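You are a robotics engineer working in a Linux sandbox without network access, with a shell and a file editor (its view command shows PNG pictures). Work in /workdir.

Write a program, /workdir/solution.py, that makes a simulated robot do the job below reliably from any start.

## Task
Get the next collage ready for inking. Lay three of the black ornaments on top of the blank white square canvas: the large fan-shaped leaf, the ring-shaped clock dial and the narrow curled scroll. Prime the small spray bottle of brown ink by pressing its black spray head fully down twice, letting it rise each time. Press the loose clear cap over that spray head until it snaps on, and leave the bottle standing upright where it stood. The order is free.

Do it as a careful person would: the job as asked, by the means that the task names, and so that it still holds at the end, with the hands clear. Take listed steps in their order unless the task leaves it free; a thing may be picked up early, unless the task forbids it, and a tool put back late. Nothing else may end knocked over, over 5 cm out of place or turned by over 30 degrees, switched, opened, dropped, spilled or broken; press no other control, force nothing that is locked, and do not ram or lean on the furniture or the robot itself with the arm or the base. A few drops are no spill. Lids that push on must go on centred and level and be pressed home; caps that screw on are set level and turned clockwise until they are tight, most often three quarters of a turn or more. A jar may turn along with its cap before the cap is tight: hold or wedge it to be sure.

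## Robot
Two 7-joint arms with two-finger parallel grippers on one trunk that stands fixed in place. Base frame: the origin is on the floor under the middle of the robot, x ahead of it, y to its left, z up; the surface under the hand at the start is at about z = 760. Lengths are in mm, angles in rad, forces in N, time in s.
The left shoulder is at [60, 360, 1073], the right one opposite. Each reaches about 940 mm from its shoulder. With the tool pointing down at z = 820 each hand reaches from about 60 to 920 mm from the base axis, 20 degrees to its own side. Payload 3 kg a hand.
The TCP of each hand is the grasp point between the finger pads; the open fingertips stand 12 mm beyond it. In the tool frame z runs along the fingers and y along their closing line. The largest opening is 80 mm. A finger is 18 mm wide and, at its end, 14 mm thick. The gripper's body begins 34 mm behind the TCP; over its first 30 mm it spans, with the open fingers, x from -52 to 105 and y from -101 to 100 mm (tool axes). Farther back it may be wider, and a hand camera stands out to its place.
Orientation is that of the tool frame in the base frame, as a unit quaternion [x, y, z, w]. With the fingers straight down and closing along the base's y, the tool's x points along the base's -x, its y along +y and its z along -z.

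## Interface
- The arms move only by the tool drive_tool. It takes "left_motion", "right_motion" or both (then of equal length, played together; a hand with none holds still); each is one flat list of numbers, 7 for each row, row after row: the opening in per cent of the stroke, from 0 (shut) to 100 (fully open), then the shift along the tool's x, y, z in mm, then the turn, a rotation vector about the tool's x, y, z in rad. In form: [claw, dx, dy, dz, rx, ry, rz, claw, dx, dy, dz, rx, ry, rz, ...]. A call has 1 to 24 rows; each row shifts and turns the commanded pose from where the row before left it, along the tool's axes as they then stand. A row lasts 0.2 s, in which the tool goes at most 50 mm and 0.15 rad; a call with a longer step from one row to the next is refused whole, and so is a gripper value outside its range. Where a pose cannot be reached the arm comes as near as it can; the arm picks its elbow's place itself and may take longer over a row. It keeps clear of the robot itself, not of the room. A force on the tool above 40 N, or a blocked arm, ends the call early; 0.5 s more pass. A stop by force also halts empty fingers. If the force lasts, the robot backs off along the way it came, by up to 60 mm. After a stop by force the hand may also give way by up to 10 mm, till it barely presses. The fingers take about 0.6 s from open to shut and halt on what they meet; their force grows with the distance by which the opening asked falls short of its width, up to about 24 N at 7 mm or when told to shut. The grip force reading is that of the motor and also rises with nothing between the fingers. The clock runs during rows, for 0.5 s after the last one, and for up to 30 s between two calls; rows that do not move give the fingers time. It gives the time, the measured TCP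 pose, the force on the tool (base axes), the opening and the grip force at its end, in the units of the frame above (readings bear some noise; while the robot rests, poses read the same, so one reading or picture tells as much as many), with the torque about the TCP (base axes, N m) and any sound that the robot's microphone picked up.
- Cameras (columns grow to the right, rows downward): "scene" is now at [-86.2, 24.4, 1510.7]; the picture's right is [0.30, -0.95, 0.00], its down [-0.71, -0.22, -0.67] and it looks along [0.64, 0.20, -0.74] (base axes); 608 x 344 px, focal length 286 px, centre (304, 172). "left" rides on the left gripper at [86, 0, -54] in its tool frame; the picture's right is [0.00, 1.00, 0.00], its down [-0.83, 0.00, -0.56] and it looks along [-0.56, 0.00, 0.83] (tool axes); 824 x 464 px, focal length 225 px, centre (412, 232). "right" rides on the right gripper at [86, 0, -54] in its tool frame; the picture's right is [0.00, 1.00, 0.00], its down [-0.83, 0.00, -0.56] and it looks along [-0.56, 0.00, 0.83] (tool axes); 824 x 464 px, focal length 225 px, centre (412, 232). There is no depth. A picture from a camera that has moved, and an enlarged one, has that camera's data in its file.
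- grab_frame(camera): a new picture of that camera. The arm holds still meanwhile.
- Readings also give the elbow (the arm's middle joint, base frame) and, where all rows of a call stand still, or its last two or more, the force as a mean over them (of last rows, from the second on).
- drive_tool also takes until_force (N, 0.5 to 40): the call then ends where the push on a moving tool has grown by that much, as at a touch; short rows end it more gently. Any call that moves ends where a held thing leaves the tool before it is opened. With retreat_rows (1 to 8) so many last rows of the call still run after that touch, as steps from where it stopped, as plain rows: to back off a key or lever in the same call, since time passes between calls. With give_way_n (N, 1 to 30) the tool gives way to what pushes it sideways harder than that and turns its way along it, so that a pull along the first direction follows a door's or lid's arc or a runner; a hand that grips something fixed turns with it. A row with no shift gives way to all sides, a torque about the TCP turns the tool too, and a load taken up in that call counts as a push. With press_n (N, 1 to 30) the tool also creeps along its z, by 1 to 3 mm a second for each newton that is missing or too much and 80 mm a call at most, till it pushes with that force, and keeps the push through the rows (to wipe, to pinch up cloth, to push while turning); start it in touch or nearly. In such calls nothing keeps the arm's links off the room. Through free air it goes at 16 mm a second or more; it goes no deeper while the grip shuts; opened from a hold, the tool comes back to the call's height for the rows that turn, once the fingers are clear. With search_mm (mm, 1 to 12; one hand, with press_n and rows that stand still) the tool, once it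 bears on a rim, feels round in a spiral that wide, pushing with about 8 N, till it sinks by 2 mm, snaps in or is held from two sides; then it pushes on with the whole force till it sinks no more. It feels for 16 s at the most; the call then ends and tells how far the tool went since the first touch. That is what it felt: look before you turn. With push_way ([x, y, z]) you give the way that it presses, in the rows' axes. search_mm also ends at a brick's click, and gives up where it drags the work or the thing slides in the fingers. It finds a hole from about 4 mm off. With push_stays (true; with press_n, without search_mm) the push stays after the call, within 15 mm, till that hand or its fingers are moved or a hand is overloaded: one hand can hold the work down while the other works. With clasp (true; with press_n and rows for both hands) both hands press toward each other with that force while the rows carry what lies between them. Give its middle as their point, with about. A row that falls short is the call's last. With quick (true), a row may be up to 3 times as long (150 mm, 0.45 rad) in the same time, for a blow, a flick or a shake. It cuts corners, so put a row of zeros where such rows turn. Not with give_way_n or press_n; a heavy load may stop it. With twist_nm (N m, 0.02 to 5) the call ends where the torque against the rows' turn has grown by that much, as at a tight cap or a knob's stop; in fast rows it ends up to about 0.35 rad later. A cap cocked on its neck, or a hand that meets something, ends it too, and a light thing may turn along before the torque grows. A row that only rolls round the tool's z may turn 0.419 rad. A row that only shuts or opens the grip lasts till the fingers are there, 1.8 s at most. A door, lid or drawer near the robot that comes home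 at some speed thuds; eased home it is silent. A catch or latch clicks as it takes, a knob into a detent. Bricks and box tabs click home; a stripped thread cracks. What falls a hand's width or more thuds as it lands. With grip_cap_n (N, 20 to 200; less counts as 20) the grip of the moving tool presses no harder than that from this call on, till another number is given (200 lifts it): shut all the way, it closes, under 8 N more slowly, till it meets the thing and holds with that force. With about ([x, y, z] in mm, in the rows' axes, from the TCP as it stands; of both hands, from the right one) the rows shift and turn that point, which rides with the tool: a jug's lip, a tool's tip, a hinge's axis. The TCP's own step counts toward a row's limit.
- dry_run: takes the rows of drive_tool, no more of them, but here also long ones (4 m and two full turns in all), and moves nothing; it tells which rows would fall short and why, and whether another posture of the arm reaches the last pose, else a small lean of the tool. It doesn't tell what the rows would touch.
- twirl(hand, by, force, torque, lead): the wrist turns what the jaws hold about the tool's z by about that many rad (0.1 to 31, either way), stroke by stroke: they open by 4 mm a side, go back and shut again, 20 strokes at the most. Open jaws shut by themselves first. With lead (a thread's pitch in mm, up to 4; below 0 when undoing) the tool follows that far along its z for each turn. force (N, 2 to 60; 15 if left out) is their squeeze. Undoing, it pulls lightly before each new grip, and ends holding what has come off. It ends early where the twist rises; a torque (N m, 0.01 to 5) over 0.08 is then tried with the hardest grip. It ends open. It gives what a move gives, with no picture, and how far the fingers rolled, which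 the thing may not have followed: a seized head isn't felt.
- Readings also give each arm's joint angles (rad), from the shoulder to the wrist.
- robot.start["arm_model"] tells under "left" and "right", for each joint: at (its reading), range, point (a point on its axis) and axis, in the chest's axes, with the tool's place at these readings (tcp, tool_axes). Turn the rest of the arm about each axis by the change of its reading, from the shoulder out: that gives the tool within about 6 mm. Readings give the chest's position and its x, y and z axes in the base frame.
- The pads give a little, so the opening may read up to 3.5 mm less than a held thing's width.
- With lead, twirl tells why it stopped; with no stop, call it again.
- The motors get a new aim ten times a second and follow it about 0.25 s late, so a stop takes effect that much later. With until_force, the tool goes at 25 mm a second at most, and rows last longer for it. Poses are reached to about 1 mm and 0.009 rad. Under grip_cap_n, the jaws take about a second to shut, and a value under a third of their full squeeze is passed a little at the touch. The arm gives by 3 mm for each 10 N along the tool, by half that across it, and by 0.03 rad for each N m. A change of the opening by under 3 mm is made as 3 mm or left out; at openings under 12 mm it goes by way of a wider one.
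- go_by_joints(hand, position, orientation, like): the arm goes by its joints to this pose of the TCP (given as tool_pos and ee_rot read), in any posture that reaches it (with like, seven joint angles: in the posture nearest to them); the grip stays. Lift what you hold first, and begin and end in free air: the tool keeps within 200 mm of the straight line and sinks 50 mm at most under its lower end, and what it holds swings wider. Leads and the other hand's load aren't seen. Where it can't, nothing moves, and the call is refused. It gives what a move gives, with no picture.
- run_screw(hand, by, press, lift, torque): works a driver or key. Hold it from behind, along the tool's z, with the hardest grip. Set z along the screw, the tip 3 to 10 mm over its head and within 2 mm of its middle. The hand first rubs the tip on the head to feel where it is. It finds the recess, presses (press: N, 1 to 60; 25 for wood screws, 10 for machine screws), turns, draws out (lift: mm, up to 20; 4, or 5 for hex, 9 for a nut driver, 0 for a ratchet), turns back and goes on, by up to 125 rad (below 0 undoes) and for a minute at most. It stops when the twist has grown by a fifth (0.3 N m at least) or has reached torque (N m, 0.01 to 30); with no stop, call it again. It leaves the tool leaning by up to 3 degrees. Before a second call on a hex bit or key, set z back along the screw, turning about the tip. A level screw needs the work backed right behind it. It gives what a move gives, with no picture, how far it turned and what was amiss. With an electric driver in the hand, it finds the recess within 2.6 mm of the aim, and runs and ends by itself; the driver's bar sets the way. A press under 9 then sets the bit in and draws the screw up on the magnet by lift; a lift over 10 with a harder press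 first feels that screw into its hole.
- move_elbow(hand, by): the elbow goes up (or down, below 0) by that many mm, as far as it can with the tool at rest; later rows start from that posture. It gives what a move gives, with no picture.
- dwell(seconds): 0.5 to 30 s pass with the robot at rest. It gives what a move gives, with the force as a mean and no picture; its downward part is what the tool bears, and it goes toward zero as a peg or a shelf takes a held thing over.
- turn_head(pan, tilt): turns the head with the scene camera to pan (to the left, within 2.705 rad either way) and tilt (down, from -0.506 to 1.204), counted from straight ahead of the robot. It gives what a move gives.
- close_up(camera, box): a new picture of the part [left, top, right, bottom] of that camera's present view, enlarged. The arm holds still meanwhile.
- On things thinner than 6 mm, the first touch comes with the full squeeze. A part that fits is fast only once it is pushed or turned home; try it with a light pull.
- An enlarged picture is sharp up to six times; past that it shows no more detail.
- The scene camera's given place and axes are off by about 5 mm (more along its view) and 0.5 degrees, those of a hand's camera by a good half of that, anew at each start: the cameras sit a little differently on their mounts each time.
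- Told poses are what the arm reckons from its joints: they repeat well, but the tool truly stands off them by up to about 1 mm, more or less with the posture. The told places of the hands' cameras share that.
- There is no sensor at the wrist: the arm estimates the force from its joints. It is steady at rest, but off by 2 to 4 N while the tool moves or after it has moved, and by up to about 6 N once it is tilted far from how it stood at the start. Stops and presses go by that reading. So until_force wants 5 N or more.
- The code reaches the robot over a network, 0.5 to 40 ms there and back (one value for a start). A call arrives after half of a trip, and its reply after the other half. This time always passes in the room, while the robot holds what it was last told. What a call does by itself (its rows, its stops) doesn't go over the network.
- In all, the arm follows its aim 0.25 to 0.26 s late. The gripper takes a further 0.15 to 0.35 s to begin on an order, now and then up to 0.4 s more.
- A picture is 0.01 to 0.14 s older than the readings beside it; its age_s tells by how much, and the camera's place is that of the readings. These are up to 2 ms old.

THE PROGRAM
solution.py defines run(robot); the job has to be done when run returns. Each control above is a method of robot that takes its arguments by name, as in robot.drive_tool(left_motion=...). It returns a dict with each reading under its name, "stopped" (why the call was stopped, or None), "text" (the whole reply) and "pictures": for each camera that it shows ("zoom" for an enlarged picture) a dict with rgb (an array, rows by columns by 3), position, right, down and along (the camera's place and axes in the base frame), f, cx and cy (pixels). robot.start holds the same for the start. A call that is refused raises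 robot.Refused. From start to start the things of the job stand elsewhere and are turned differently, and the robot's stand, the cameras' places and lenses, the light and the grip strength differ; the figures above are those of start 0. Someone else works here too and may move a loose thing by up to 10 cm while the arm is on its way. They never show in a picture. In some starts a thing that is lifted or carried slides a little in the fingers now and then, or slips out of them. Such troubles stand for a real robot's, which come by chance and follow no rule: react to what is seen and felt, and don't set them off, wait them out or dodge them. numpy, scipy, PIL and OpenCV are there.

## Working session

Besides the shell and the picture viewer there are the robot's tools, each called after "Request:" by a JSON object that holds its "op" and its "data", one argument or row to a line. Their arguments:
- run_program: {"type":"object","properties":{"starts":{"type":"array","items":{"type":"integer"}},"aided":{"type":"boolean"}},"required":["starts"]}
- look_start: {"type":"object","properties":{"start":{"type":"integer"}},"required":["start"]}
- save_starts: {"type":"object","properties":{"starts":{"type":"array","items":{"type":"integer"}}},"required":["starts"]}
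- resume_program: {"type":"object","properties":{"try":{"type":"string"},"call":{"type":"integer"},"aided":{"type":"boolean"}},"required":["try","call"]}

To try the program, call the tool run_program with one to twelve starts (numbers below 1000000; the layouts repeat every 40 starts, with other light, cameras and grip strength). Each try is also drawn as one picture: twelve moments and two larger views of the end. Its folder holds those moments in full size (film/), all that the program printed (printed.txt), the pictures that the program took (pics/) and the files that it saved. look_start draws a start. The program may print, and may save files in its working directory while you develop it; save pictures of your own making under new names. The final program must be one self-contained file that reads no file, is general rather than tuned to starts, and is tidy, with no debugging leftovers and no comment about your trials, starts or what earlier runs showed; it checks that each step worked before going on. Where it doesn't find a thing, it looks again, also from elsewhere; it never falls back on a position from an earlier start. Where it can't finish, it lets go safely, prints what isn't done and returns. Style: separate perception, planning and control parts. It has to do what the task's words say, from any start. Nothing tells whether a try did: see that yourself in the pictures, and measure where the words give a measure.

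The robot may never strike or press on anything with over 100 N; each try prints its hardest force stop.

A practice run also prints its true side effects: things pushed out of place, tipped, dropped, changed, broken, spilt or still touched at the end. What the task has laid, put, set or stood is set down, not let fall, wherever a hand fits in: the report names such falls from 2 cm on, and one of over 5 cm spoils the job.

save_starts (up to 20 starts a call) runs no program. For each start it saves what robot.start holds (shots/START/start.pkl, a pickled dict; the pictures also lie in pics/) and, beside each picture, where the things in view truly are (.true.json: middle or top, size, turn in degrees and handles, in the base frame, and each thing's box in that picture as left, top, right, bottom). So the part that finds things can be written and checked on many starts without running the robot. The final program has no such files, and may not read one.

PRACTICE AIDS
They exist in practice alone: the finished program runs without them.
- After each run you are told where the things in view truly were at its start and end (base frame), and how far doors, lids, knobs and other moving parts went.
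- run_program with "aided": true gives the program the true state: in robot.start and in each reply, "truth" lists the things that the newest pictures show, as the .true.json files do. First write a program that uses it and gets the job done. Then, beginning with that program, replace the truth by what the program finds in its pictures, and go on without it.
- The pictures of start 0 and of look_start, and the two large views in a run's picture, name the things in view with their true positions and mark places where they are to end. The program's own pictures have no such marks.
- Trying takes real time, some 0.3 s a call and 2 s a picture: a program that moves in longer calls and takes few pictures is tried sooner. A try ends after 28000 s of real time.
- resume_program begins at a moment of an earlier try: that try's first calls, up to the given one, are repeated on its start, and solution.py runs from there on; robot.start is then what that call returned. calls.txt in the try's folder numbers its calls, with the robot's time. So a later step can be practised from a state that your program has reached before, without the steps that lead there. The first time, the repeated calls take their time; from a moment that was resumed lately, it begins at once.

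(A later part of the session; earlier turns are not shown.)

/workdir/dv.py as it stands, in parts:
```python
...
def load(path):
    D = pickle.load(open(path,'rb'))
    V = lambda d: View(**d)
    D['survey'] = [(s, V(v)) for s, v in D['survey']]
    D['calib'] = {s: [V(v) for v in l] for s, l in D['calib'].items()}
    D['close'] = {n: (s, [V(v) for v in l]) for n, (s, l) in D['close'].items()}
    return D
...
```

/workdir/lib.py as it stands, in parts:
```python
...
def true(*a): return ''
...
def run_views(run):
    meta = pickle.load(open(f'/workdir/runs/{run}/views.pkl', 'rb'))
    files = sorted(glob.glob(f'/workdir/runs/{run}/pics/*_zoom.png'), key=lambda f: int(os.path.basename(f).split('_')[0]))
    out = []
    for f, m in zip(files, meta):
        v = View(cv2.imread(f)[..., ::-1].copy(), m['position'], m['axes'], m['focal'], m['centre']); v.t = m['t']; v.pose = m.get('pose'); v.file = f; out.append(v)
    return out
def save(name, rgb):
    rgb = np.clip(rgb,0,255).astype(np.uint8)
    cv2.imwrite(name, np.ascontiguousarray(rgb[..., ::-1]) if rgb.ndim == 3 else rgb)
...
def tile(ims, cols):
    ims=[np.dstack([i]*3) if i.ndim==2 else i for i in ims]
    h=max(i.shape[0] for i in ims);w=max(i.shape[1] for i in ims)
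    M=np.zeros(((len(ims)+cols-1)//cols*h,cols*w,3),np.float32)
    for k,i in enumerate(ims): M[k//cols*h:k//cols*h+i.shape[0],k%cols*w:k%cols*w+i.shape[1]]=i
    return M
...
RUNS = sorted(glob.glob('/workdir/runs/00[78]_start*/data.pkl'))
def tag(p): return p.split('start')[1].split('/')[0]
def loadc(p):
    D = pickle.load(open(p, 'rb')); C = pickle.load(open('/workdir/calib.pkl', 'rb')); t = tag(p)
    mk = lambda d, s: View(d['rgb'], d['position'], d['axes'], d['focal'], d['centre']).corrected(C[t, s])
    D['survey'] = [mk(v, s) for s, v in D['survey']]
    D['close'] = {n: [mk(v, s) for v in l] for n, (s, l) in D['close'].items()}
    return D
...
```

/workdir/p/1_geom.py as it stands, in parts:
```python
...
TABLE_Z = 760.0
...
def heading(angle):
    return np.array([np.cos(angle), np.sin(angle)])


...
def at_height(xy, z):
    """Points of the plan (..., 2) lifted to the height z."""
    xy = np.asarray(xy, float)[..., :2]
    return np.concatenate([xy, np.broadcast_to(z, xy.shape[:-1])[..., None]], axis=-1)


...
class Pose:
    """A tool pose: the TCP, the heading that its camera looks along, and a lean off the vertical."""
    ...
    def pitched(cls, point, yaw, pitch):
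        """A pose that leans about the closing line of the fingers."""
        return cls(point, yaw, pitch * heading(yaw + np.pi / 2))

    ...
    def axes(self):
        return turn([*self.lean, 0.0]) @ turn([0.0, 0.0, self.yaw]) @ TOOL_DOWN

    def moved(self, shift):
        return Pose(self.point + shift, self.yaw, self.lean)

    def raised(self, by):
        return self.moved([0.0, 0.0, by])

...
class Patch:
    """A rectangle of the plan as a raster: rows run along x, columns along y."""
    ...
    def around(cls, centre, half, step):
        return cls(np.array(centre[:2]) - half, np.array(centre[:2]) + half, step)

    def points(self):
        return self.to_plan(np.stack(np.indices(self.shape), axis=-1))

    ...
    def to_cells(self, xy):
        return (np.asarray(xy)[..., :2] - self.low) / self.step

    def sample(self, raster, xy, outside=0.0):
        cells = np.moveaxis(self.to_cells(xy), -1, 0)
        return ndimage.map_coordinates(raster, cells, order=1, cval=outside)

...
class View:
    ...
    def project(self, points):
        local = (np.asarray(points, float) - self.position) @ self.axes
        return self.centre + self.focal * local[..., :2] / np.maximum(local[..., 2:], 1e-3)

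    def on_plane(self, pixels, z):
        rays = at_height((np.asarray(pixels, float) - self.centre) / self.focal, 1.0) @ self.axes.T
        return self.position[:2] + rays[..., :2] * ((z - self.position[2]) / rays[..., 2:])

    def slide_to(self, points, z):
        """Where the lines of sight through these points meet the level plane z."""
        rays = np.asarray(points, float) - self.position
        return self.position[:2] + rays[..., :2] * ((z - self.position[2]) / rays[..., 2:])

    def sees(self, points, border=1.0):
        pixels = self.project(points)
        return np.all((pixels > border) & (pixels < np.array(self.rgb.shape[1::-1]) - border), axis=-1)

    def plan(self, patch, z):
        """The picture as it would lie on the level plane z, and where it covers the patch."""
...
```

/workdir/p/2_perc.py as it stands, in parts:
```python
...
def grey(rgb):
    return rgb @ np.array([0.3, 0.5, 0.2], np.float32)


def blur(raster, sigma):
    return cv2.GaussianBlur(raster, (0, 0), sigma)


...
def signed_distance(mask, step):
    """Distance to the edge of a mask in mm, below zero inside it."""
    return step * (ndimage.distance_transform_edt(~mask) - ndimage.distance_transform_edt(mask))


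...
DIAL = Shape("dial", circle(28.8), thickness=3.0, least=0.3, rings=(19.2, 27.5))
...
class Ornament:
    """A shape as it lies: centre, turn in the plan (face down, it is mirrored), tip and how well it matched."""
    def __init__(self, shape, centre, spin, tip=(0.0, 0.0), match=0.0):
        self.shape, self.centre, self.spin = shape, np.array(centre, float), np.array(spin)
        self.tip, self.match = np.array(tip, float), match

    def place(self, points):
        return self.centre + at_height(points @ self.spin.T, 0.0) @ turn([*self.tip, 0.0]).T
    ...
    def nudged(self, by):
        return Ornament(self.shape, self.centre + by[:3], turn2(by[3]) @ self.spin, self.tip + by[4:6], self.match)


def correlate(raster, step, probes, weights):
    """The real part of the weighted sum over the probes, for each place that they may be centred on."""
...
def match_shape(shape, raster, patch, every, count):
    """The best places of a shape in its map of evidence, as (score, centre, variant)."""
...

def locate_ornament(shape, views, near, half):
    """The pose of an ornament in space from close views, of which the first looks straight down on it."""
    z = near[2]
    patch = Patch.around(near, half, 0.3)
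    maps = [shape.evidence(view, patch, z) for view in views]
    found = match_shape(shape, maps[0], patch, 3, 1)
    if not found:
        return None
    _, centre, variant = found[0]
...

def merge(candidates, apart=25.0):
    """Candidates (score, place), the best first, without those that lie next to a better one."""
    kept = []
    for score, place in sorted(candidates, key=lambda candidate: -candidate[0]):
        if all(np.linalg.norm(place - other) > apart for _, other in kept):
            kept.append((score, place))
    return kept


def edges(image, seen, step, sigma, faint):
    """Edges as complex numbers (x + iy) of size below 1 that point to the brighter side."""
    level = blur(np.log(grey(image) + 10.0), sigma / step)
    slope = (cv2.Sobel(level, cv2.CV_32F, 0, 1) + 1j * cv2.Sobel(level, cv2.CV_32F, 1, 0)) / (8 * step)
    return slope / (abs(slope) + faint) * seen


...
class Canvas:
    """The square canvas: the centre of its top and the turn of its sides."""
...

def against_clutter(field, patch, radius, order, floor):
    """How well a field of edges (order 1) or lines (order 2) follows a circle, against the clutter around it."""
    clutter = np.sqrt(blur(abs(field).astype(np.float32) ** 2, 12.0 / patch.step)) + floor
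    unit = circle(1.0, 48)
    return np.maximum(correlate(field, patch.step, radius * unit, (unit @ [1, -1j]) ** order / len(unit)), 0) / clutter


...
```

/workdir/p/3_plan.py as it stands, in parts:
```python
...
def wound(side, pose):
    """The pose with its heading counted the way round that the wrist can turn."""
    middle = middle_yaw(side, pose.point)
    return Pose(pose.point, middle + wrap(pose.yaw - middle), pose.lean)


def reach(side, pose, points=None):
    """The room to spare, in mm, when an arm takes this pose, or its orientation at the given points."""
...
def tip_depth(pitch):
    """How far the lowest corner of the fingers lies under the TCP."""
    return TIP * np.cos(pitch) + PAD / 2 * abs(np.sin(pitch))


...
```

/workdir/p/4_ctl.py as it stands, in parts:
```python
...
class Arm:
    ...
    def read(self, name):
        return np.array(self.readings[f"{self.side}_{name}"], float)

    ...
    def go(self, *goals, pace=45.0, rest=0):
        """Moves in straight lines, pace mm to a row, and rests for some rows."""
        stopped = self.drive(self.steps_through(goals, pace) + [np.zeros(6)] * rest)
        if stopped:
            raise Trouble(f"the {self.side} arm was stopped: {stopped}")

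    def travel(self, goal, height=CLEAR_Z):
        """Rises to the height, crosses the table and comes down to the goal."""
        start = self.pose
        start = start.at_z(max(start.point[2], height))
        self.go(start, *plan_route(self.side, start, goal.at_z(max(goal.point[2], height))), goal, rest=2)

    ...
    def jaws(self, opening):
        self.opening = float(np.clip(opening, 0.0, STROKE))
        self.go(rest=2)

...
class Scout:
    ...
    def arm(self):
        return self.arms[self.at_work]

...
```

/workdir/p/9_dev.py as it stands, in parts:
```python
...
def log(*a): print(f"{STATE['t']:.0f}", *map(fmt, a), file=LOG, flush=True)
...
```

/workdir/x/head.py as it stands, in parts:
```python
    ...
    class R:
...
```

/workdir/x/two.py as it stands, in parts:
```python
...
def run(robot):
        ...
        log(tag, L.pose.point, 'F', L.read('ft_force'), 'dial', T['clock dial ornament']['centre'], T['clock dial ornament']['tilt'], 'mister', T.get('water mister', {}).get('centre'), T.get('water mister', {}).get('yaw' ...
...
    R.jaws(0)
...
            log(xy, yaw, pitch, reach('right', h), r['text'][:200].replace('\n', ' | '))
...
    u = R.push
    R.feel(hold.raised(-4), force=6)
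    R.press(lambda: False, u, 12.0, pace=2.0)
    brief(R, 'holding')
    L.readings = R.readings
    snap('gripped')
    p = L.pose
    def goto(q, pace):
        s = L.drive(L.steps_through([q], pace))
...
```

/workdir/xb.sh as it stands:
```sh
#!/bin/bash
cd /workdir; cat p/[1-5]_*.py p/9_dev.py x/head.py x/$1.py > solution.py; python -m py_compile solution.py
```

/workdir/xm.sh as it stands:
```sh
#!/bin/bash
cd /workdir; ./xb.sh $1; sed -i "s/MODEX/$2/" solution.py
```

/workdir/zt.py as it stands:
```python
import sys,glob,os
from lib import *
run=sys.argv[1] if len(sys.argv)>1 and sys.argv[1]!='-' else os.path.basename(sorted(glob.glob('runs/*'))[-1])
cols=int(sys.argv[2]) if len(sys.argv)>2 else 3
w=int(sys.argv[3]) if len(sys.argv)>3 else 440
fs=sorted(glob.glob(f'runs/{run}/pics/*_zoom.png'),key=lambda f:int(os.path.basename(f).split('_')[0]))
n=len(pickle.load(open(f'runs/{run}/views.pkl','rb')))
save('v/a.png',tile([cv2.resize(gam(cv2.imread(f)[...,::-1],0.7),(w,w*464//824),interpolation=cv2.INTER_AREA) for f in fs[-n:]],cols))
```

Request:
{"op": "resume_program", "data": {
  "try": "022_start12",
  "call": 183,
  "aided": true
}}

```text
start 12: the program ran to its end; ended at 317 s after 30 calls; force stops 0; side effects: dial ornament is still touched; picture: runs/028_start12/film.png
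truly, at the start (base frame, mm): acanthus leaf ornament middle [681.0, 172.0, 764.0], turned -90.0 degrees; blank canvas middle [359.0, 140.0, 768.0], turned 107.0 degrees; clock dial ornament middle [776.0, 208.0, 768.0], turned -37.0 degrees; scroll ornament middle [700.0, 92.0, 763.0], turned -90.0 degrees; brown ink mister spray head middle [420.0, -20.0, 859.0], slid to -0.0 (shut 0.0, open 5.0); brown ink mister pump collar middle [420.0, -20.0, 806.0], turned -90.0 degrees; teal ink mister spray head middle [580.0, -330.0, 859.0], slid to -0.0 (shut 0.0, open 5.0); teal ink mister clear overcap middle [580.0, -330.0, 856.0], turned -90.0 degrees; filigree diamond ornament middle [650.0, -160.0, 762.0], turned -90.0 degrees; teal ink mister pump collar middle [580.0, -330.0, 806.0], turned -90.0 degrees; keyhole ornament middle [650.0, -100.0, 763.0], turned -90.0 degrees; teal ink mister middle [580.0, -330.0, 797.0], turned -90.0 degrees; brown ink mister middle [420.0, -20.0, 797.0], turned -90.0 degrees; paper violet middle [558.0, 392.0, 789.0], turned -90.0 degrees; paper blossom middle [800.0, -75.0, 783.0], turned -90.0 degrees; paper violet middle [615.0, 378.0, 789.0], turned -90.0 degrees
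truly, at the end (base frame, mm): acanthus leaf ornament middle [702.0, 197.0, 764.0], turned -99.0 degrees; blank canvas middle [359.0, 140.0, 768.0], turned 107.0 degrees; clock dial ornament middle [811.0, 231.0, 805.0], turned -39.0 degrees; scroll ornament middle [707.0, 115.0, 763.0], turned -99.0 degrees; brown ink mister pump collar middle [419.0, -22.0, 806.0], turned -90.0 degrees; scalloped mini frame middle [868.0, 266.0, 763.0], turned -96.0 degrees; scalloped mini frame middle [879.0, 167.0, 763.0], turned -104.0 degrees; label cut-out middle [795.0, 327.0, 762.0], turned -90.0 degrees; tiny paper flower middle [761.0, 325.0, 763.0], turned -90.0 degrees; water mister middle [796.0, 110.0, 776.0], turned 13.0 degrees; thin toadstool cut-out middle [769.0, 335.0, 761.0], turned -90.0 degrees; tall mushroom cut-out middle [734.0, 324.0, 761.0], turned -90.0 degrees; paint-stained paper sheet middle [711.0, 165.0, 767.0], its own corners [[580.0, 291.0, 761.0], [549.0, 83.0, 761.0], [834.0, 45.0, 779.0], [859.0, 239.0, 823.0]], 99% lying open; stout mushroom cut-out middle [709.0, 319.0, 761.0], turned -90.0 degrees; petal cut-out middle [772.0, 367.0, 760.0], turned -90.0 degrees; water mister pump collar middle [798.0, 101.0, 776.0], turned 13.0 degrees
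truly, parts that move: brown ink mister spray head slides from 0 (shut) to 5 (open) mm: -0 at the start, -0 to -0 on the way, -0 at the end; teal ink mister spray head slides from 0 (shut) to 5 (open) mm: -0 at the start, -0 to -0 on the way, -0 at the end
```

```bash
cd /workdir && python zt.py - 4 400; grep -v "\[truth" $(ls -d runs/* | tail -1)/log.txt | cut -c1-220
```

```text
280    !! right (620.10 29.30 938.50) None (right hand out of reach, approached as far as the arm can: row 8 (row 8: the arm would meet the other arm; short by 34.0 mm and 0.035 rad))
309 holding p (620 31.40 918.20) tip 905.90 F (1.80 0.80 -0.20) w 59.80 g 0.10 
309 gripped (776.80 208.10 774.80) F (-0.90 -0.80 -1.10) dial (776 208 768) 11 mister (788 104 776) 23.00 ((531 229 761) (540 19 761) (828 36 778) (824 240 781))
310 out 0 (776.80 208 782.90) F (-0.10 -1 -1.50) dial (776 208 776) 11 mister (788 104 776) 23.00 ((532 231 761) (540 21 761) (828 36 778) (824 239 790))
311 out 8 (783 212.80 782.50) F (-1.50 -1.50 0.80) dial (782 212 775) 11 mister (789 105 776) 20.00 ((540 244 761) (537 34 761) (827 34 777) (833 238 787))
312 out 16 (789.70 216.90 782.40) F (-0.40 -0.70 -1.10) dial (789 217 775) 11 mister (790 105 776) 19.00 ((543 249 761) (537 39 761) (827 34 777) (837 238 786))
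314 out 28 (799.50 224.30 783.50) F (-1.30 -1.40 0.30) dial (799 224 776) 11 mister (792 107 776) 16.00 ((557 267 761) (540 58 761) (829 38 778) (847 240 793))
315 out 42 (811.60 231.70 782.10) F (-1.80 -0.80 0.30) dial (811 231 775) 11 mister (794 109 776) 15.00 ((571 280 761) (549 71 761) (836 47 781) (857 247 795))
317 up (812 231.90 812.50) F (-0.40 -0.70 -0.10) dial (811 231 805) 11 mister (796 110 776) 13.00 ((580 291 761) (549 83 761) (834 45 779) (859 239 823))
```

View /workdir/v/a.png

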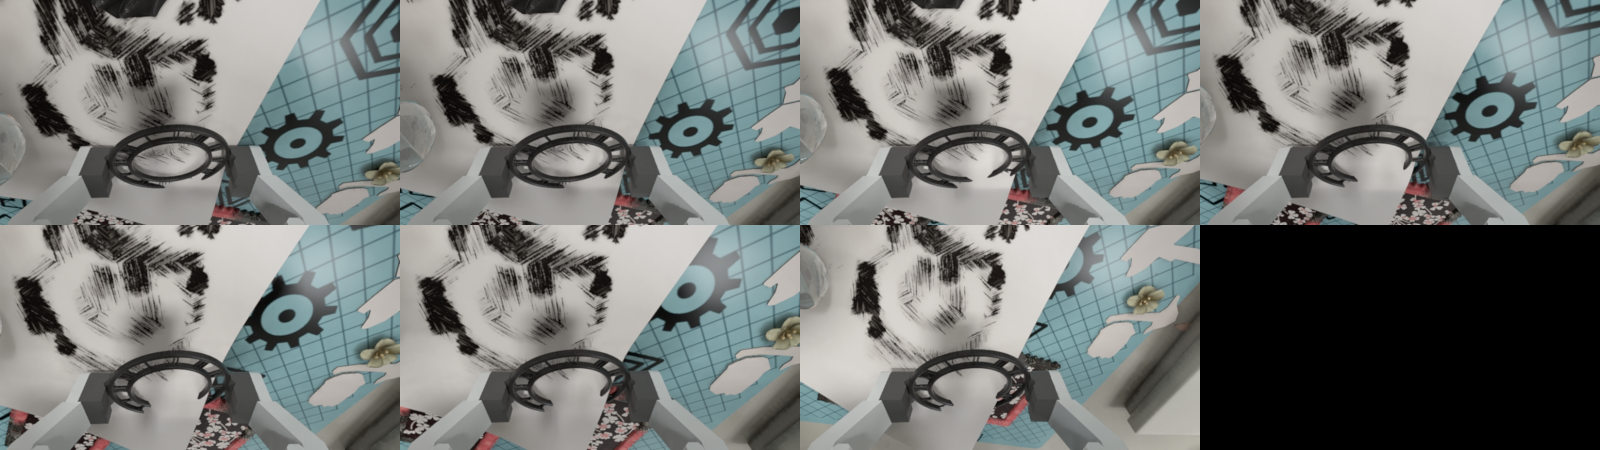

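```bash
cd /workdir && python - <<'E'
s=open('x/two.py').read()
i=s.index("    hold = Pose("); j=s.index("    u = R.push")
s=s[:i]+'''    def dry(arm, poses):
        here, rows = arm.pose, []
        for g in poses:
            g = wound(arm.side, g)
            rows += [0.0, *here.axes.T @ (g.point - here.point), *Rotation.from_matrix(here.axes.T @ g.axes).as_rotvec()]; here = g
        return robot.dry_run(**{arm.side + '_motion': [float(v) for v in rows]})
    R.jaws(0)
    R.travel(Pose([500, -200, 930], 0.7))
    for xy in ((600, 60), (620, 110), (640, 140)):
        for yaw, pitch in ((0.7, 0.0), (0.7, -0.3), (0.7, -0.6), (0.7 + np.pi, 0.3), (0.7 + np.pi, 0.6), (1.3, -0.6)):
            h = Pose.pitched([*xy, 761 + tip_depth(pitch)], yaw, pitch)
            r = dry(R, [h.moved(-110 * h.axes[:, 2]), h])
            log(xy, yaw, pitch, reach('right', h), r['text'][:200].replace('\\n', ' | '))
    log(list(r))
    hold = Pose.pitched([600, 60, 761 + tip_depth(-0.4)], 0.7, -0.4)
    R.go(hold.moved(-110 * hold.axes[:, 2]), hold.raised(15))
'''+s[j:]
open('x/two.py','w').write(s)
E
./xm.sh two out
```

```text
(no output)
```

Request:
{"op": "resume_program", "data": {
  "try": "022_start12",
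  "call": 183,
  "aided": true
}}

```text
start 12: the program ran to its end; ended at 294 s after 42 calls; force stops 0; side effects: dial ornament is still touched; scrap paper is still touched; picture: runs/029_start12/film.png
truly, at the start (base frame, mm): acanthus leaf ornament middle [681.0, 172.0, 764.0], turned -90.0 degrees; blank canvas middle [359.0, 140.0, 768.0], turned 107.0 degrees; clock dial ornament middle [776.0, 208.0, 768.0], turned -37.0 degrees; scroll ornament middle [700.0, 92.0, 763.0], turned -90.0 degrees; brown ink mister spray head middle [420.0, -20.0, 859.0], slid to -0.0 (shut 0.0, open 5.0); brown ink mister pump collar middle [420.0, -20.0, 806.0], turned -90.0 degrees; teal ink mister spray head middle [580.0, -330.0, 859.0], slid to -0.0 (shut 0.0, open 5.0); teal ink mister clear overcap middle [580.0, -330.0, 856.0], turned -90.0 degrees; filigree diamond ornament middle [650.0, -160.0, 762.0], turned -90.0 degrees; teal ink mister pump collar middle [580.0, -330.0, 806.0], turned -90.0 degrees; keyhole ornament middle [650.0, -100.0, 763.0], turned -90.0 degrees; teal ink mister middle [580.0, -330.0, 797.0], turned -90.0 degrees; brown ink mister middle [420.0, -20.0, 797.0], turned -90.0 degrees; paper violet middle [558.0, 392.0, 789.0], turned -90.0 degrees; paper blossom middle [800.0, -75.0, 783.0], turned -90.0 degrees; paper violet middle [615.0, 378.0, 789.0], turned -90.0 degrees
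truly, at the end (base frame, mm): acanthus leaf ornament middle [677.0, 176.0, 764.0], turned -88.0 degrees; blank canvas middle [359.0, 140.0, 768.0], turned 107.0 degrees; clock dial ornament middle [811.0, 233.0, 807.0], turned -39.0 degrees; scroll ornament middle [700.0, 96.0, 763.0], turned -87.0 degrees; brown ink mister pump collar middle [419.0, -22.0, 806.0], turned -90.0 degrees; scalloped mini frame middle [868.0, 266.0, 763.0], turned -96.0 degrees; scalloped mini frame middle [879.0, 167.0, 763.0], turned -104.0 degrees; label cut-out middle [795.0, 327.0, 762.0], turned -90.0 degrees; paint-stained paper sheet middle [682.0, 134.0, 764.0], its own corners [[527.0, 226.0, 782.0], [543.0, 19.0, 766.0], [833.0, 46.0, 777.0], [820.0, 250.0, 765.0]], 100% lying open; tiny paper flower middle [761.0, 325.0, 763.0], turned -90.0 degrees; thin toadstool cut-out middle [769.0, 335.0, 761.0], turned -90.0 degrees; water mister middle [787.0, 113.0, 776.0], turned 26.0 degrees; tall mushroom cut-out middle [734.0, 324.0, 761.0], turned -90.0 degrees; silicone craft mat middle [725.0, 40.0, 760.0], turned -90.0 degrees; stout mushroom cut-out middle [709.0, 319.0, 761.0], turned -90.0 degrees; petal cut-out middle [772.0, 367.0, 760.0], turned -90.0 degrees
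truly, parts that move: brown ink mister spray head slides from 0 (shut) to 5 (open) mm: -0 at the start, -0 to -0 on the way, -0 at the end; teal ink mister spray head slides from 0 (shut) to 5 (open) mm: -0 at the start, -0 to -0 on the way, -0 at the end
```

```bash
cd /workdir && python zt.py - 4 400; grep -v "\[truth" $(ls -d runs/* | tail -1)/log.txt | cut -c1-200
```

```text
278 (600 60) 0.70 0.00 115.73 every row is in reach
278 (600 60) 0.70 -0.30 165.60 every row is in reach
278 (600 60) 0.70 -0.60 119.51 every row is in reach
278 (600 60) 3.84 0.30 38.23 every row is in reach
278 (600 60) 3.84 0.60 38.23 every row is in reach
278 (600 60) 1.30 -0.60 181.19 every row is in reach
278 (620 110) 0.70 0.00 69.26 right hand would fall short: row 1, 2 (row 1: the arm would meet the other arm; short by 46.0 mm and 0.0 rad; no clear posture reaches the last pose from here; it does wi
278 (620 110) 0.70 -0.30 119.78 every row is in reach
278 (620 110) 0.70 -0.60 149.66 every row is in reach
278 (620 110) 3.84 0.30 43.81 right hand would fall short: row 1, 2 (row 1: the arm would meet the other arm; short by 32.0 mm and 0.332 rad; another posture of the arm reaches the last pose)
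278 (620 110) 3.84 0.60 43.81 every row is in reach
278 (620 110) 1.30 -0.60 137.85 every row is in reach
278 (640 140) 0.70 0.00 34.92 right hand would fall short: row 1, 2 (row 1: the arm would meet the other arm; short by 84.0 mm and 0.0 rad; no clear posture reaches the last pose from here; it does wi
278 (640 140) 0.70 -0.30 85.84 right hand would fall short: row 1, 2 (row 1: the arm would meet the other arm; short by 25.0 mm and 0.017 rad; no clear posture reaches the last pose from here; it does
278 (640 140) 0.70 -0.60 116.58 every row is in reach
278 (640 140) 3.84 0.30 45.79 right hand would fall short: row 1, 2 (row 1: the arm would meet the other arm; short by 52.0 mm and 0.471 rad; no clear posture reaches the last pose from here; it does 
278 (640 140) 3.84 0.60 45.79 right hand would fall short: row 1, 2 (row 1: the arm would meet the other arm; short by 19.0 mm and 0.192 rad; another posture of the arm reaches the last pose)
278 (640 140) 1.30 -0.60 105.04 every row is in reach
278 (stopped text every row is in reach truth pictures)
286 holding p (600.90 60.10 776.90) tip 764.60 F (1.60 2 10.90) w 0.00 g 19.30 
286 gripped (776.20 208 775.40) F (-0.60 0.10 -0.80) dial (775 208 768) 11 mister (788 104 776) 23.00 ((532 229 762) (541 19 761) (828 37 778) (821 239 788))
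287 out 0 (776.30 208 783.30) F (0.20 1.10 -1.20) dial (776 208 776) 11 mister (789 104 776) 23.00 ((533 229 761) (542 20 761) (828 37 778) (823 239 792))
288 out 8 (782.50 212.30 782.80) F (-0.40 -0.70 0.50) dial (782 212 776) 11 mister (789 106 776) 24.00 ((532 229 761) (542 20 761) (829 38 778) (825 242 782))
290 out 16 (789 217.30 784.50) F (-1.40 -2.10 -0.30) dial (788 217 777) 11 mister (788 111 776) 25.00 ((529 227 776) (543 19 766) (833 43 776) (822 248 775))
291 out 28 (798.90 223.70 783.10) F (-2.70 -1.30 -0.70) dial (798 223 776) 11 mister (788 111 776) 25.00 ((529 228 763) (543 19 766) (833 44 776) (825 247 770))
292 out 42 (811.30 233.10 783.30) F (-0.40 -0.90 -0.60) dial (810 233 776) 11 mister (787 113 776) 26.00 ((527 226 784) (543 19 766) (833 47 777) (820 251 765))
294 up (811.40 233.10 813.60) F (0.10 -1.10 -0.70) dial (811 233 807) 11 mister (787 113 776) 26.00 ((527 226 782) (543 18 766) (833 46 777) (820 250 765))
```

View /workdir/v/a.png

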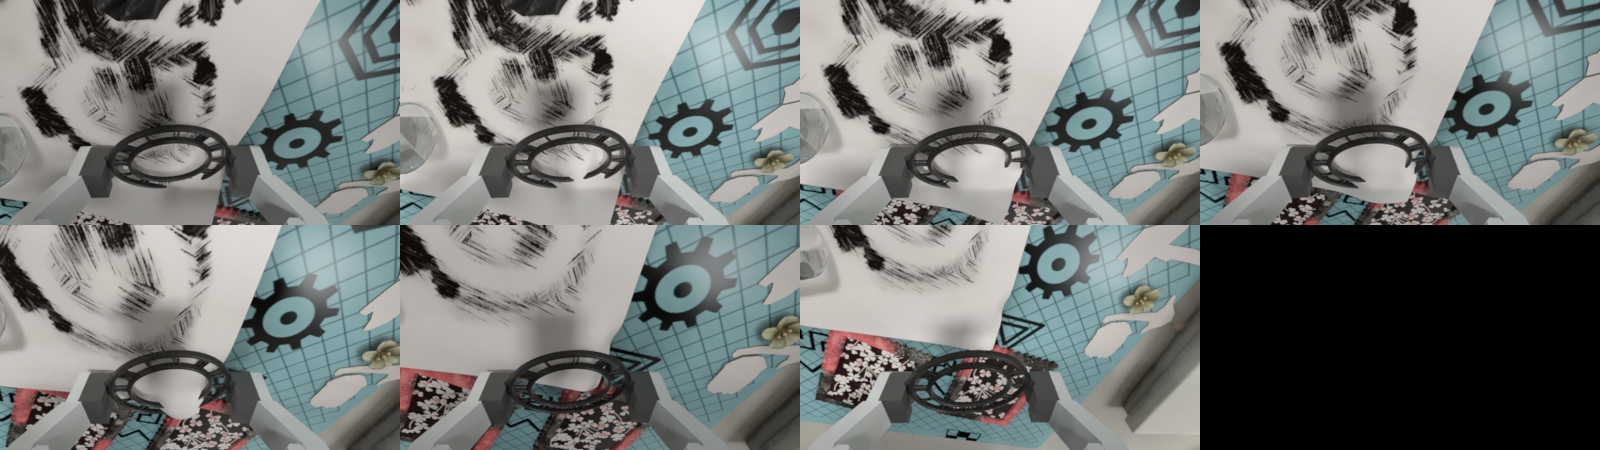

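```bash
cd /workdir && for d in runs/022_start*; do grep -h "stroke" $d/log.txt | head -2 | cut -c1-330; done; grep -h "canvas again\|^[0-9]* canvas" runs/022_start*/log.txt runs/019_start*/log.txt | cut -c1-90 | head -40; python - <<'E'
from lib import *
vs=run_views('022_start12')
ov=[v for v in vs if abs(v.position[2]-1180)<8]
P=Patch((200,-400),(960,480),1.0)
acc=np.zeros(P.shape+(3,));n=np.zeros(P.shape)
for v in ov:
    im,seen=v.plan(P,761.); w=seen/(1+np.linalg.norm(P.points()-v.position[:2],axis=-1)/50)**6
    acc+=im*w[...,None];n+=w
save('v/a.png',(acc/np.maximum(n,1e-12)[...,None])[::-1,::-1])
E
```

```text
92 stroke ((-3.10 0) (-1.40 -0.10) (-0.30 -0.30) (0 0.20) (0.30 3.10) (1 4.10) (1.50 5.30) (2.40 7.60) (3.20 8.60) (3.60 9.50) (4.50 11.60) (5.30 12.70) (5.40 14.50) (5.40 17.30) (5.50 22.30))
110 stroke ((-3.10 0) (-1.40 -0.80) (-0.30 -1.30) (0.20 1.70) (0.60 3.10) (1 3.80) (1.80 6.80) (2.40 8) (3.50 9.80) (4.10 11.50) (4.80 14.10) (5.30 15.80) (5.30 18) (5.30 19.70) (5.40 23.20))
92 stroke ((-2.80 0) (-1.80 0.10) (-0.50 0.90) (-0.30 3.40) (-0.10 6.30) (1.20 8.10) (1.70 9.30) (2.50 11) (2.90 11.60) (3.50 13.70) (4.40 15.50) (4.80 16.40) (4.90 19.40) (5 21.80) (5 24.40))
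109 stroke ((-2.90 0) (-2.10 0.50) (-0.50 -0.40) (-0.20 1.90) (-0.10 4.60) (0.80 5.80) (1.50 7.90) (2.10 9.70) (2.60 11.20) (3.50 13.20) (4.10 13.90) (4.60 14.10) (5.20 16.70) (5.30 19.90) (5.40 23.10) (5.40 21.80))
91 stroke ((-2.80 0) (-1.70 0) (-0.60 -0.40) (0.10 1.20) (0.10 4.50) (0.40 6) (1.20 7.80) (1.70 10) (2.20 11.30) (2.70 12.80) (3.30 15.60) (3.70 15.60) (4.50 18.10) (5.20 20.10) (5.40 23.80) (5.40 26.30) (5.50 28))
130 stroke ((-2.80 0) (-1.60 0.10) (-0.40 -0.20) (0 2.80) (0 5.80) (0.50 8) (1 9.50) (1.80 11.40) (2.40 13.30) (2.90 15.80) (3.50 17.20) (4 18.70) (4.30 19.80) (5 21.40) (5.40 24.50) (5.30 23) (5.40 30.70))
95 stroke ((-2.90 0) (-1.90 0.30) (-0.40 0.30) (0.10 3.20) (0 5.30) (0.20 7) (0.90 7.90) (1.60 9.80) (2.30 11.60) (2.60 12.90) (3.20 14.70) (4.10 17) (4.40 18.40) (4.80 19.90) (5.40 22.10) (5.40 25.10) (5.40 28.10) (5.50 32.20))
116 stroke ((-3.80 0) (-2.80 0.20) (-1.40 0.30) (-0.20 0.70) (-0.10 3.60) (0.20 7.40) (0.70 8.90) (1.40 10.60) (1.70 11.50) (2.80 14.10) (3.30 15.40) (3.60 16.80) (4.10 18.40) (4.60 20.60) (5.20 22.10) (5.20 27.80) (5.30 28.10) (5.30 30.20))
211 canvas ((364 106 777) 42 0.69) (true (364 106 768) -139 0)
273 canvas again ((1 0 0) 0.42) (true (415 103 813) 56 0)
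315 canvas again ((1 1 0) 0.35) (true (308 113 813) 169 0)
358 canvas again ((0 1 0) 0.53) (true (382 163 814) -118 0)
232 canvas ((359 140.50 777) 18 0.68) (true (359 140 768) 107 0)
277 canvas again ((-2 -1 0) 0.32) (true (381 186 816) -34 11)
324 canvas again ((-42 8 0) 0.30) (true (331 93 813) -120 0)
327 canvas ((360 140.50 777) 18 0.78) (true (359 140 768) 107 0)
331 canvas again ((-43 9 0) 0.31) (true (333 95 814) -120 1)
333 canvas ((360 139.50 777) 18 0.78) (true (359 140 768) 107 0)
337 canvas again ((2 1 0) 0.51) (true (406 115 814) -131 0)
385 canvas again ((0 -1 0) 0.57) (true (325 86 813) -118 1)
240 canvas ((291.50 -9 777) 72 0.85) (true (292 -9 768) 163 0)
279 canvas again ((0 1 0) 0.62) (true (337 14 813) -28 0)
321 canvas again ((0 0 0) 0.55) (true (266 32 815) 10 0)
366 canvas again ((0 0 0) 0.54) (true (318 -59 815) -58 1)
260 canvas ((414 254.50 777) 0 0.82) (true (415 255 768) -1 0)
302 canvas again ((0 0 0) 0.45) (true (450 218 814) -64 1)
374 canvas again ((0 0 0) 0.34) (true (372 218 815) -145 0)
303 canvas (array([365., 105., 777.]), 42.0, 0.8356427550315857) ('true', [364.0, 106.0, 7
452 canvas again (array([-1.,  1.,  0.]), 0.347378134727478) ('true', [359.0, 51.0, 810.0]
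495 canvas again (array([0., 2., 0.]), 0.5405380725860596) ('true', [384.0, 165.0, 808.0],
165 canvas (array([335. , 102.5, 777. ]), 2.0, 0.8092440366744995) ('true', [334.0, 102.0,
247 canvas again (array([-1., -2.,  0.]), 0.3367271423339844) ('true', [371.0, 69.0, 807.0
286 canvas again (array([3., 2., 0.]), 0.5392640829086304) ('true', [367.0, 141.0, 808.0],
329 canvas again (array([0., 1., 0.]), 0.5492748618125916) ('true', [286.0, 137.0, 807.0],
```

View /workdir/v/a.png

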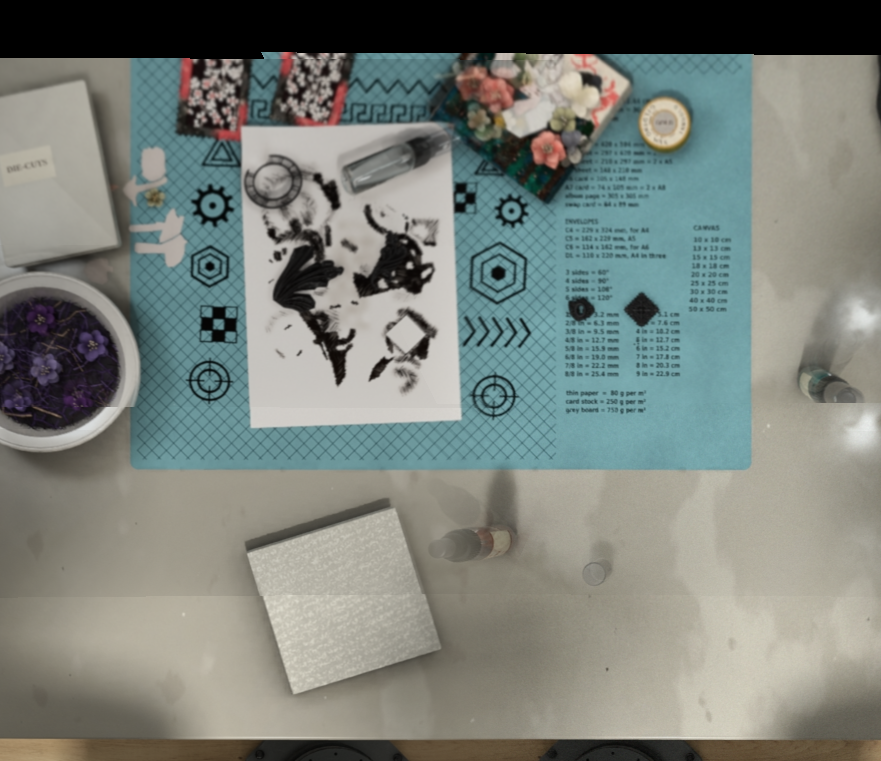

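```bash
cd /workdir && cp -r p p_bak3 && python - <<'E'
s=open('p/2_perc.py').read()
i=s.index("def locate_ornament("); j=s.index("def merge(")
s=s[:i]+'''class Evidence:
    """How well poses of a shape agree with some close views of one place."""

    def __init__(self, shape, views, near, half):
        self.shape, self.views, self.z = shape, views, near[2]
        self.patch = Patch.around(near, half, 0.3)
        self.sharp = [shape.evidence(view, self.patch, self.z) for view in views]
        self.soft = [ndimage.gaussian_filter(raster, 2.0) for raster in self.sharp]

    def agreement(self, ornament, rasters, combine=np.mean):
        return combine([(self.patch.sample(raster, view.slide_to(ornament.place(probes), self.z)) @ weights).real
                        for view, raster in zip(self.views, rasters) for probes, weights in self.shape.parts])

    def refine(self, ornament):
        """The nearest pose that agrees best. Height and tip are fitted only where there are several views."""
        free = [0, 1] + ([] if self.shape.round else [3]) + ([2, 4, 5] if len(self.views) > 1 else [])
        steps = np.diag([1.0, 1.0, 1.5, 0.04, 0.06, 0.06])[free]
        options = dict(initial_simplex=np.eye(len(free) + 1, len(free)), xatol=0.03, fatol=1e-4)
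        for rasters in (self.soft, self.sharp):
            fit = minimize(lambda u: -self.agreement(ornament.nudged(u @ steps), rasters), np.zeros(len(free)),
                           method="Nelder-Mead", options=options)
            ornament = ornament.nudged(fit.x @ steps)
        ornament.match = self.agreement(ornament, self.sharp[:1], np.min)
        return ornament


def locate_ornament(shape, views, near, half):
    """The pose of an ornament in space from close views, of which the first looks straight down on it."""
    evidence = Evidence(shape, views, near, half)
    found = match_shape(shape, evidence.sharp[0], evidence.patch, 3, 1)
    if not found:
        return None
    _, centre, variant = found[0]
    heights, tips = [near[2]], [(0.0, 0.0)]
    if len(views) > 1:
        heights = TABLE_Z + np.arange(1, 48, 2.5)
        if shape.round:
            tips += [size * heading(a) for size in (0.12, 0.24, 0.36, 0.48) for a in np.arange(12) * np.pi / 6]
    guesses = [Ornament(shape, at_height(views[0].slide_to(at_height(centre, near[2]), z), z),
                        np.eye(2) if shape.round else variant, tip) for z in heights for tip in tips]
    ornament = evidence.refine(max(guesses, key=lambda guess: evidence.agreement(guess, evidence.soft)))
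    ornament.covered = covered_spot(ornament, views[0])
    return ornament


def covered_spot(ornament, view):
    """Where the rim of a ring passes under something pale, or None if it lies in the open."""
    if not ornament.shape.round:
        return None
    level = blur(grey(view.rgb.astype(np.float32)), 1.0)
    band = ornament.place(np.array([0.85, 0.88, 0.91, 0.94, 0.97, 1.0])[:, None, None] * ornament.shape.outline)
    rows_columns = np.moveaxis(view.project(band)[..., ::-1], -1, 0) - 0.5
    darkest = ndimage.map_coordinates(level, rows_columns, order=1).min(axis=0) / np.percentile(level, 85)
    pale = ndimage.minimum_filter1d(darkest, 4, mode="wrap") > 0.65
    log('  covered', ndimage.minimum_filter1d(darkest, 4, mode="wrap").max())  #DEV
    return band[-2][pale].mean(axis=0) if pale.any() else None


def locate_sheet(view, near, spot):
    """Points of the plan on the bare paper that shows at a spot, and how far each lies from its border."""
    patch = Patch.around(near, 210.0, 2.0)
    image, seen = view.plan(patch, TABLE_Z + 1.0)
    tone = np.log(blur(image, 0.7) + 10.0)
    nearby = np.linalg.norm(patch.points() - view.slide_to(spot, TABLE_Z + 1.0), axis=-1) < 15.0
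    bright = nearby & (tone[..., 0] >= np.median(tone[nearby, 0]))
    tone -= np.median(tone[bright], axis=0)
    paper = ndimage.binary_opening(seen & (np.ptp(tone, axis=-1) < 0.16) & (tone[..., 0] > -0.4), iterations=2)
    labels, count = ndimage.label(paper)
    sheet = paper & (labels == np.bincount(labels[nearby & paper], minlength=1).argmax())
    return patch.points()[sheet], -signed_distance(sheet, patch.step)[sheet]


'''+s[j:]
s=s.replace("""        self.tip, self.match = np.array(tip, float), match

    def place""","""        self.tip, self.match, self.covered = np.array(tip, float), match, None

    def place""")
s=s.replace('''def against_clutter(''','''def canvas_shows(view, canvas):
    """How well the part of the canvas's edge that is in view shows where it is expected, from 0 to 1."""
    patch = Patch.around(canvas.centre, 120.0, 1.0)
    field = edges(*view.plan(patch, Canvas.TOP), patch.step, 1.5, 0.02)
    probes, weights = Canvas.probes(canvas.angle)
    share = view.sees(at_height(canvas.centre[:2] + probes, Canvas.TOP)).mean()
    near = np.linalg.norm(patch.points() - canvas.centre[:2], axis=-1) < 4.0
    return correlate(field, patch.step, probes, weights)[near].max() / max(share, 0.3)


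def against_clutter(''')
open('p/2_perc.py','w').write(s)
E
cat > t_new.py <<'E'
from lib import *
import lib,re
lib.log=lambda *a:None
# covered + sheet
vs=run_views('022_start12')
o12=locate_ornament(DIAL,[v for v in vs if 247<v.t<254],np.array([776,208,763.]),50.)
hov=[v for v in vs if 261<v.t<262][0]
a=Evidence(DIAL,[hov],o12.centre,50.).refine(o12); print('hover',a.centre-o12.centre,a.match,o12.covered)
cases=[(o12,[v for v in vs if abs(v.position[2]-1180)<8][0])]
out=[]
for p in RUNS:
    D=loadc(p); k=[n for n in D['close'] if 'dial' in n][0]
    c=[t for t in json.load(open(glob.glob(f'shots/{tag(p)}/pics/*scene.true.json')[0])) if 'dial' in t['name']]
    c=np.array(c[0]['centre']) if c else D['close'][k][0].on_plane(np.array([412,232.]),763.)
    c=at_height(c,763.)
    got=[]; lib.log=lambda *a:got.append(a[1])
    o=locate_ornament(DIAL,D['close'][k][:3],c,50.)
    out.append(f"{tag(p)}:{got[-1]:.2f}")
    if o.covered is not None: cases.append((o,min(D['survey'],key=lambda v:np.linalg.norm(v.position[:2]-[640,100])))); print(tag(p),o.covered)
print(' '.join(out))
ims=[]
for o,v in cases:
    near=o.centre-100*(o.covered-o.centre)/np.linalg.norm((o.covered-o.centre)[:2])
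    pts,dep=locate_sheet(v,near,o.covered)
    P=Patch.around(near,210.,1.); im=v.plan(P,761.)[0]
    c=np.round(P.to_cells(pts)).astype(int); im[c[:,0],c[:,1]]=[255,0,0]
    ims.append(im[::-1,::-1])
save('v/a.png',tile(ims,3))
# canvas
rng=np.random.default_rng(0)
for run in sorted(glob.glob('runs/022_start*')):
    L=open(run+'/log.txt').read().split('\n'); vs=run_views(os.path.basename(run)); cv=None
    for l in L:
        m=re.match(r'(\d+) canvas \(\((\S+) (\S+) 777\) (\S+) ',l)
        if m: cv=Canvas([float(m[2]),float(m[3])],np.radians(float(m[4])))
        m=re.match(r'(\d+) canvas again',l)
        if m:
            v=min(vs,key=lambda v:abs(v.t-int(m[1])))
            f=[canvas_shows(v,Canvas(cv.centre[:2]+rng.uniform(20,100)*heading(rng.uniform(0,6.3)),cv.angle)) for _ in range(30)]
            print(run[-7:],m[1],round(canvas_shows(v,cv),2),np.sort(f)[-4:])
E
python t_new.py
```

```text
hover [0.09 0.1  0.  ] 0.6624486402436656 [798.77 224.06 762.55]Traceback (most recent call last):
  File "/workdir/t_new.py", line 13, in <module>
    c=[t for t in json.load(open(glob.glob(f'shots/{tag(p)}/pics/*scene.true.json')[0])) if 'dial' in t['name']]
                                                                                                      ~^^^^^^^^
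TypeError: string indices must be integers, not 'str'
```

View /workdir/v/a.png

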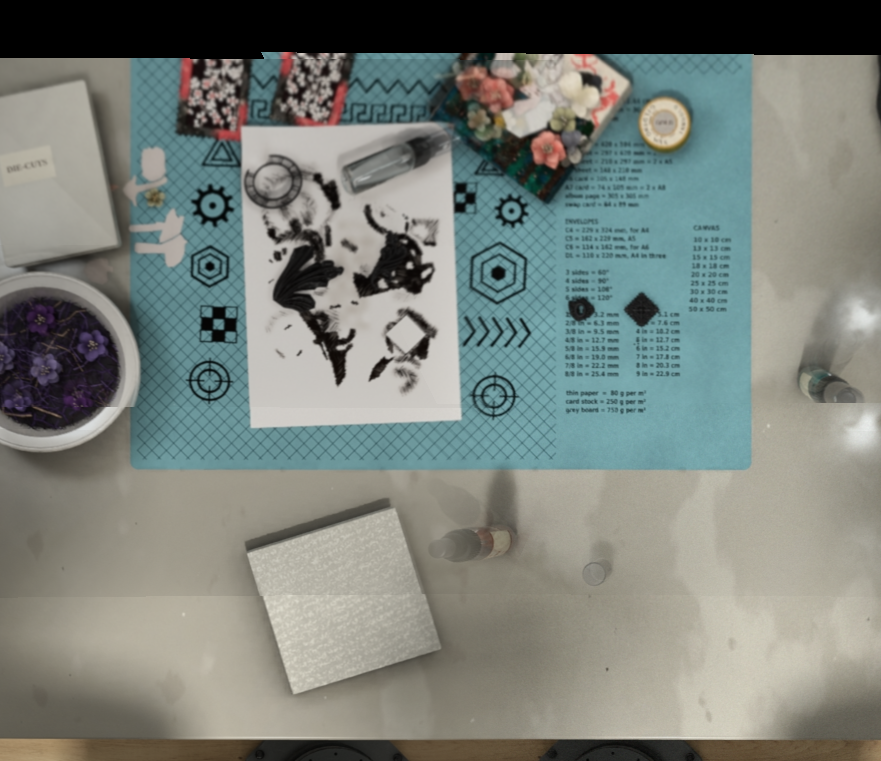

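```bash
cd /workdir && python - <<'E'
s=open('t_new.py').read()
i=s.index("    c=[t for t in json"); j=s.index("    c=at_height(c,763.)")
s=s[:i]+"    c=D['close'][k][0].on_plane(np.array([412,232.]),763.)\n"+s[j:]
open('t_new.py','w').write(s)
E
python t_new.py
```

```text
hover [0.09 0.1  0.  ] 0.6624486402436656 [798.77 224.06 762.55]
11 [798.4   66.65 764.67]
12 [798.38 223.71 761.84]
9:0.15 0:0.19 11:0.89 12:0.96 2:0.15 44:0.18 5:0.17 56:0.49 7:0.18
_start1 273 0.48 [0.12 0.13 0.14 0.28]
_start1 315 0.46 [0.1  0.1  0.25 0.34]
_start1 358 0.53 [0.15 0.16 0.16 0.19]
start12 277 0.41 [0.23 0.25 0.27 0.32]
start12 324 0.33 [0.13 0.13 0.13 0.14]
start12 331 0.34 [0.11 0.12 0.21 0.29]
start12 337 0.51 [0.12 0.14 0.15 0.15]
start12 385 0.61 [0.19 0.25 0.34 0.37]
_start2 279 0.61 [0.14 0.16 0.17 0.27]
_start2 321 0.55 [0.11 0.12 0.12 0.23]
_start2 366 0.56 [0.23 0.26 0.32 0.32]
_start9 302 0.59 [0.21 0.37 0.47 0.48]
_start9 374 0.45 [0.17 0.2  0.21 0.31]
```

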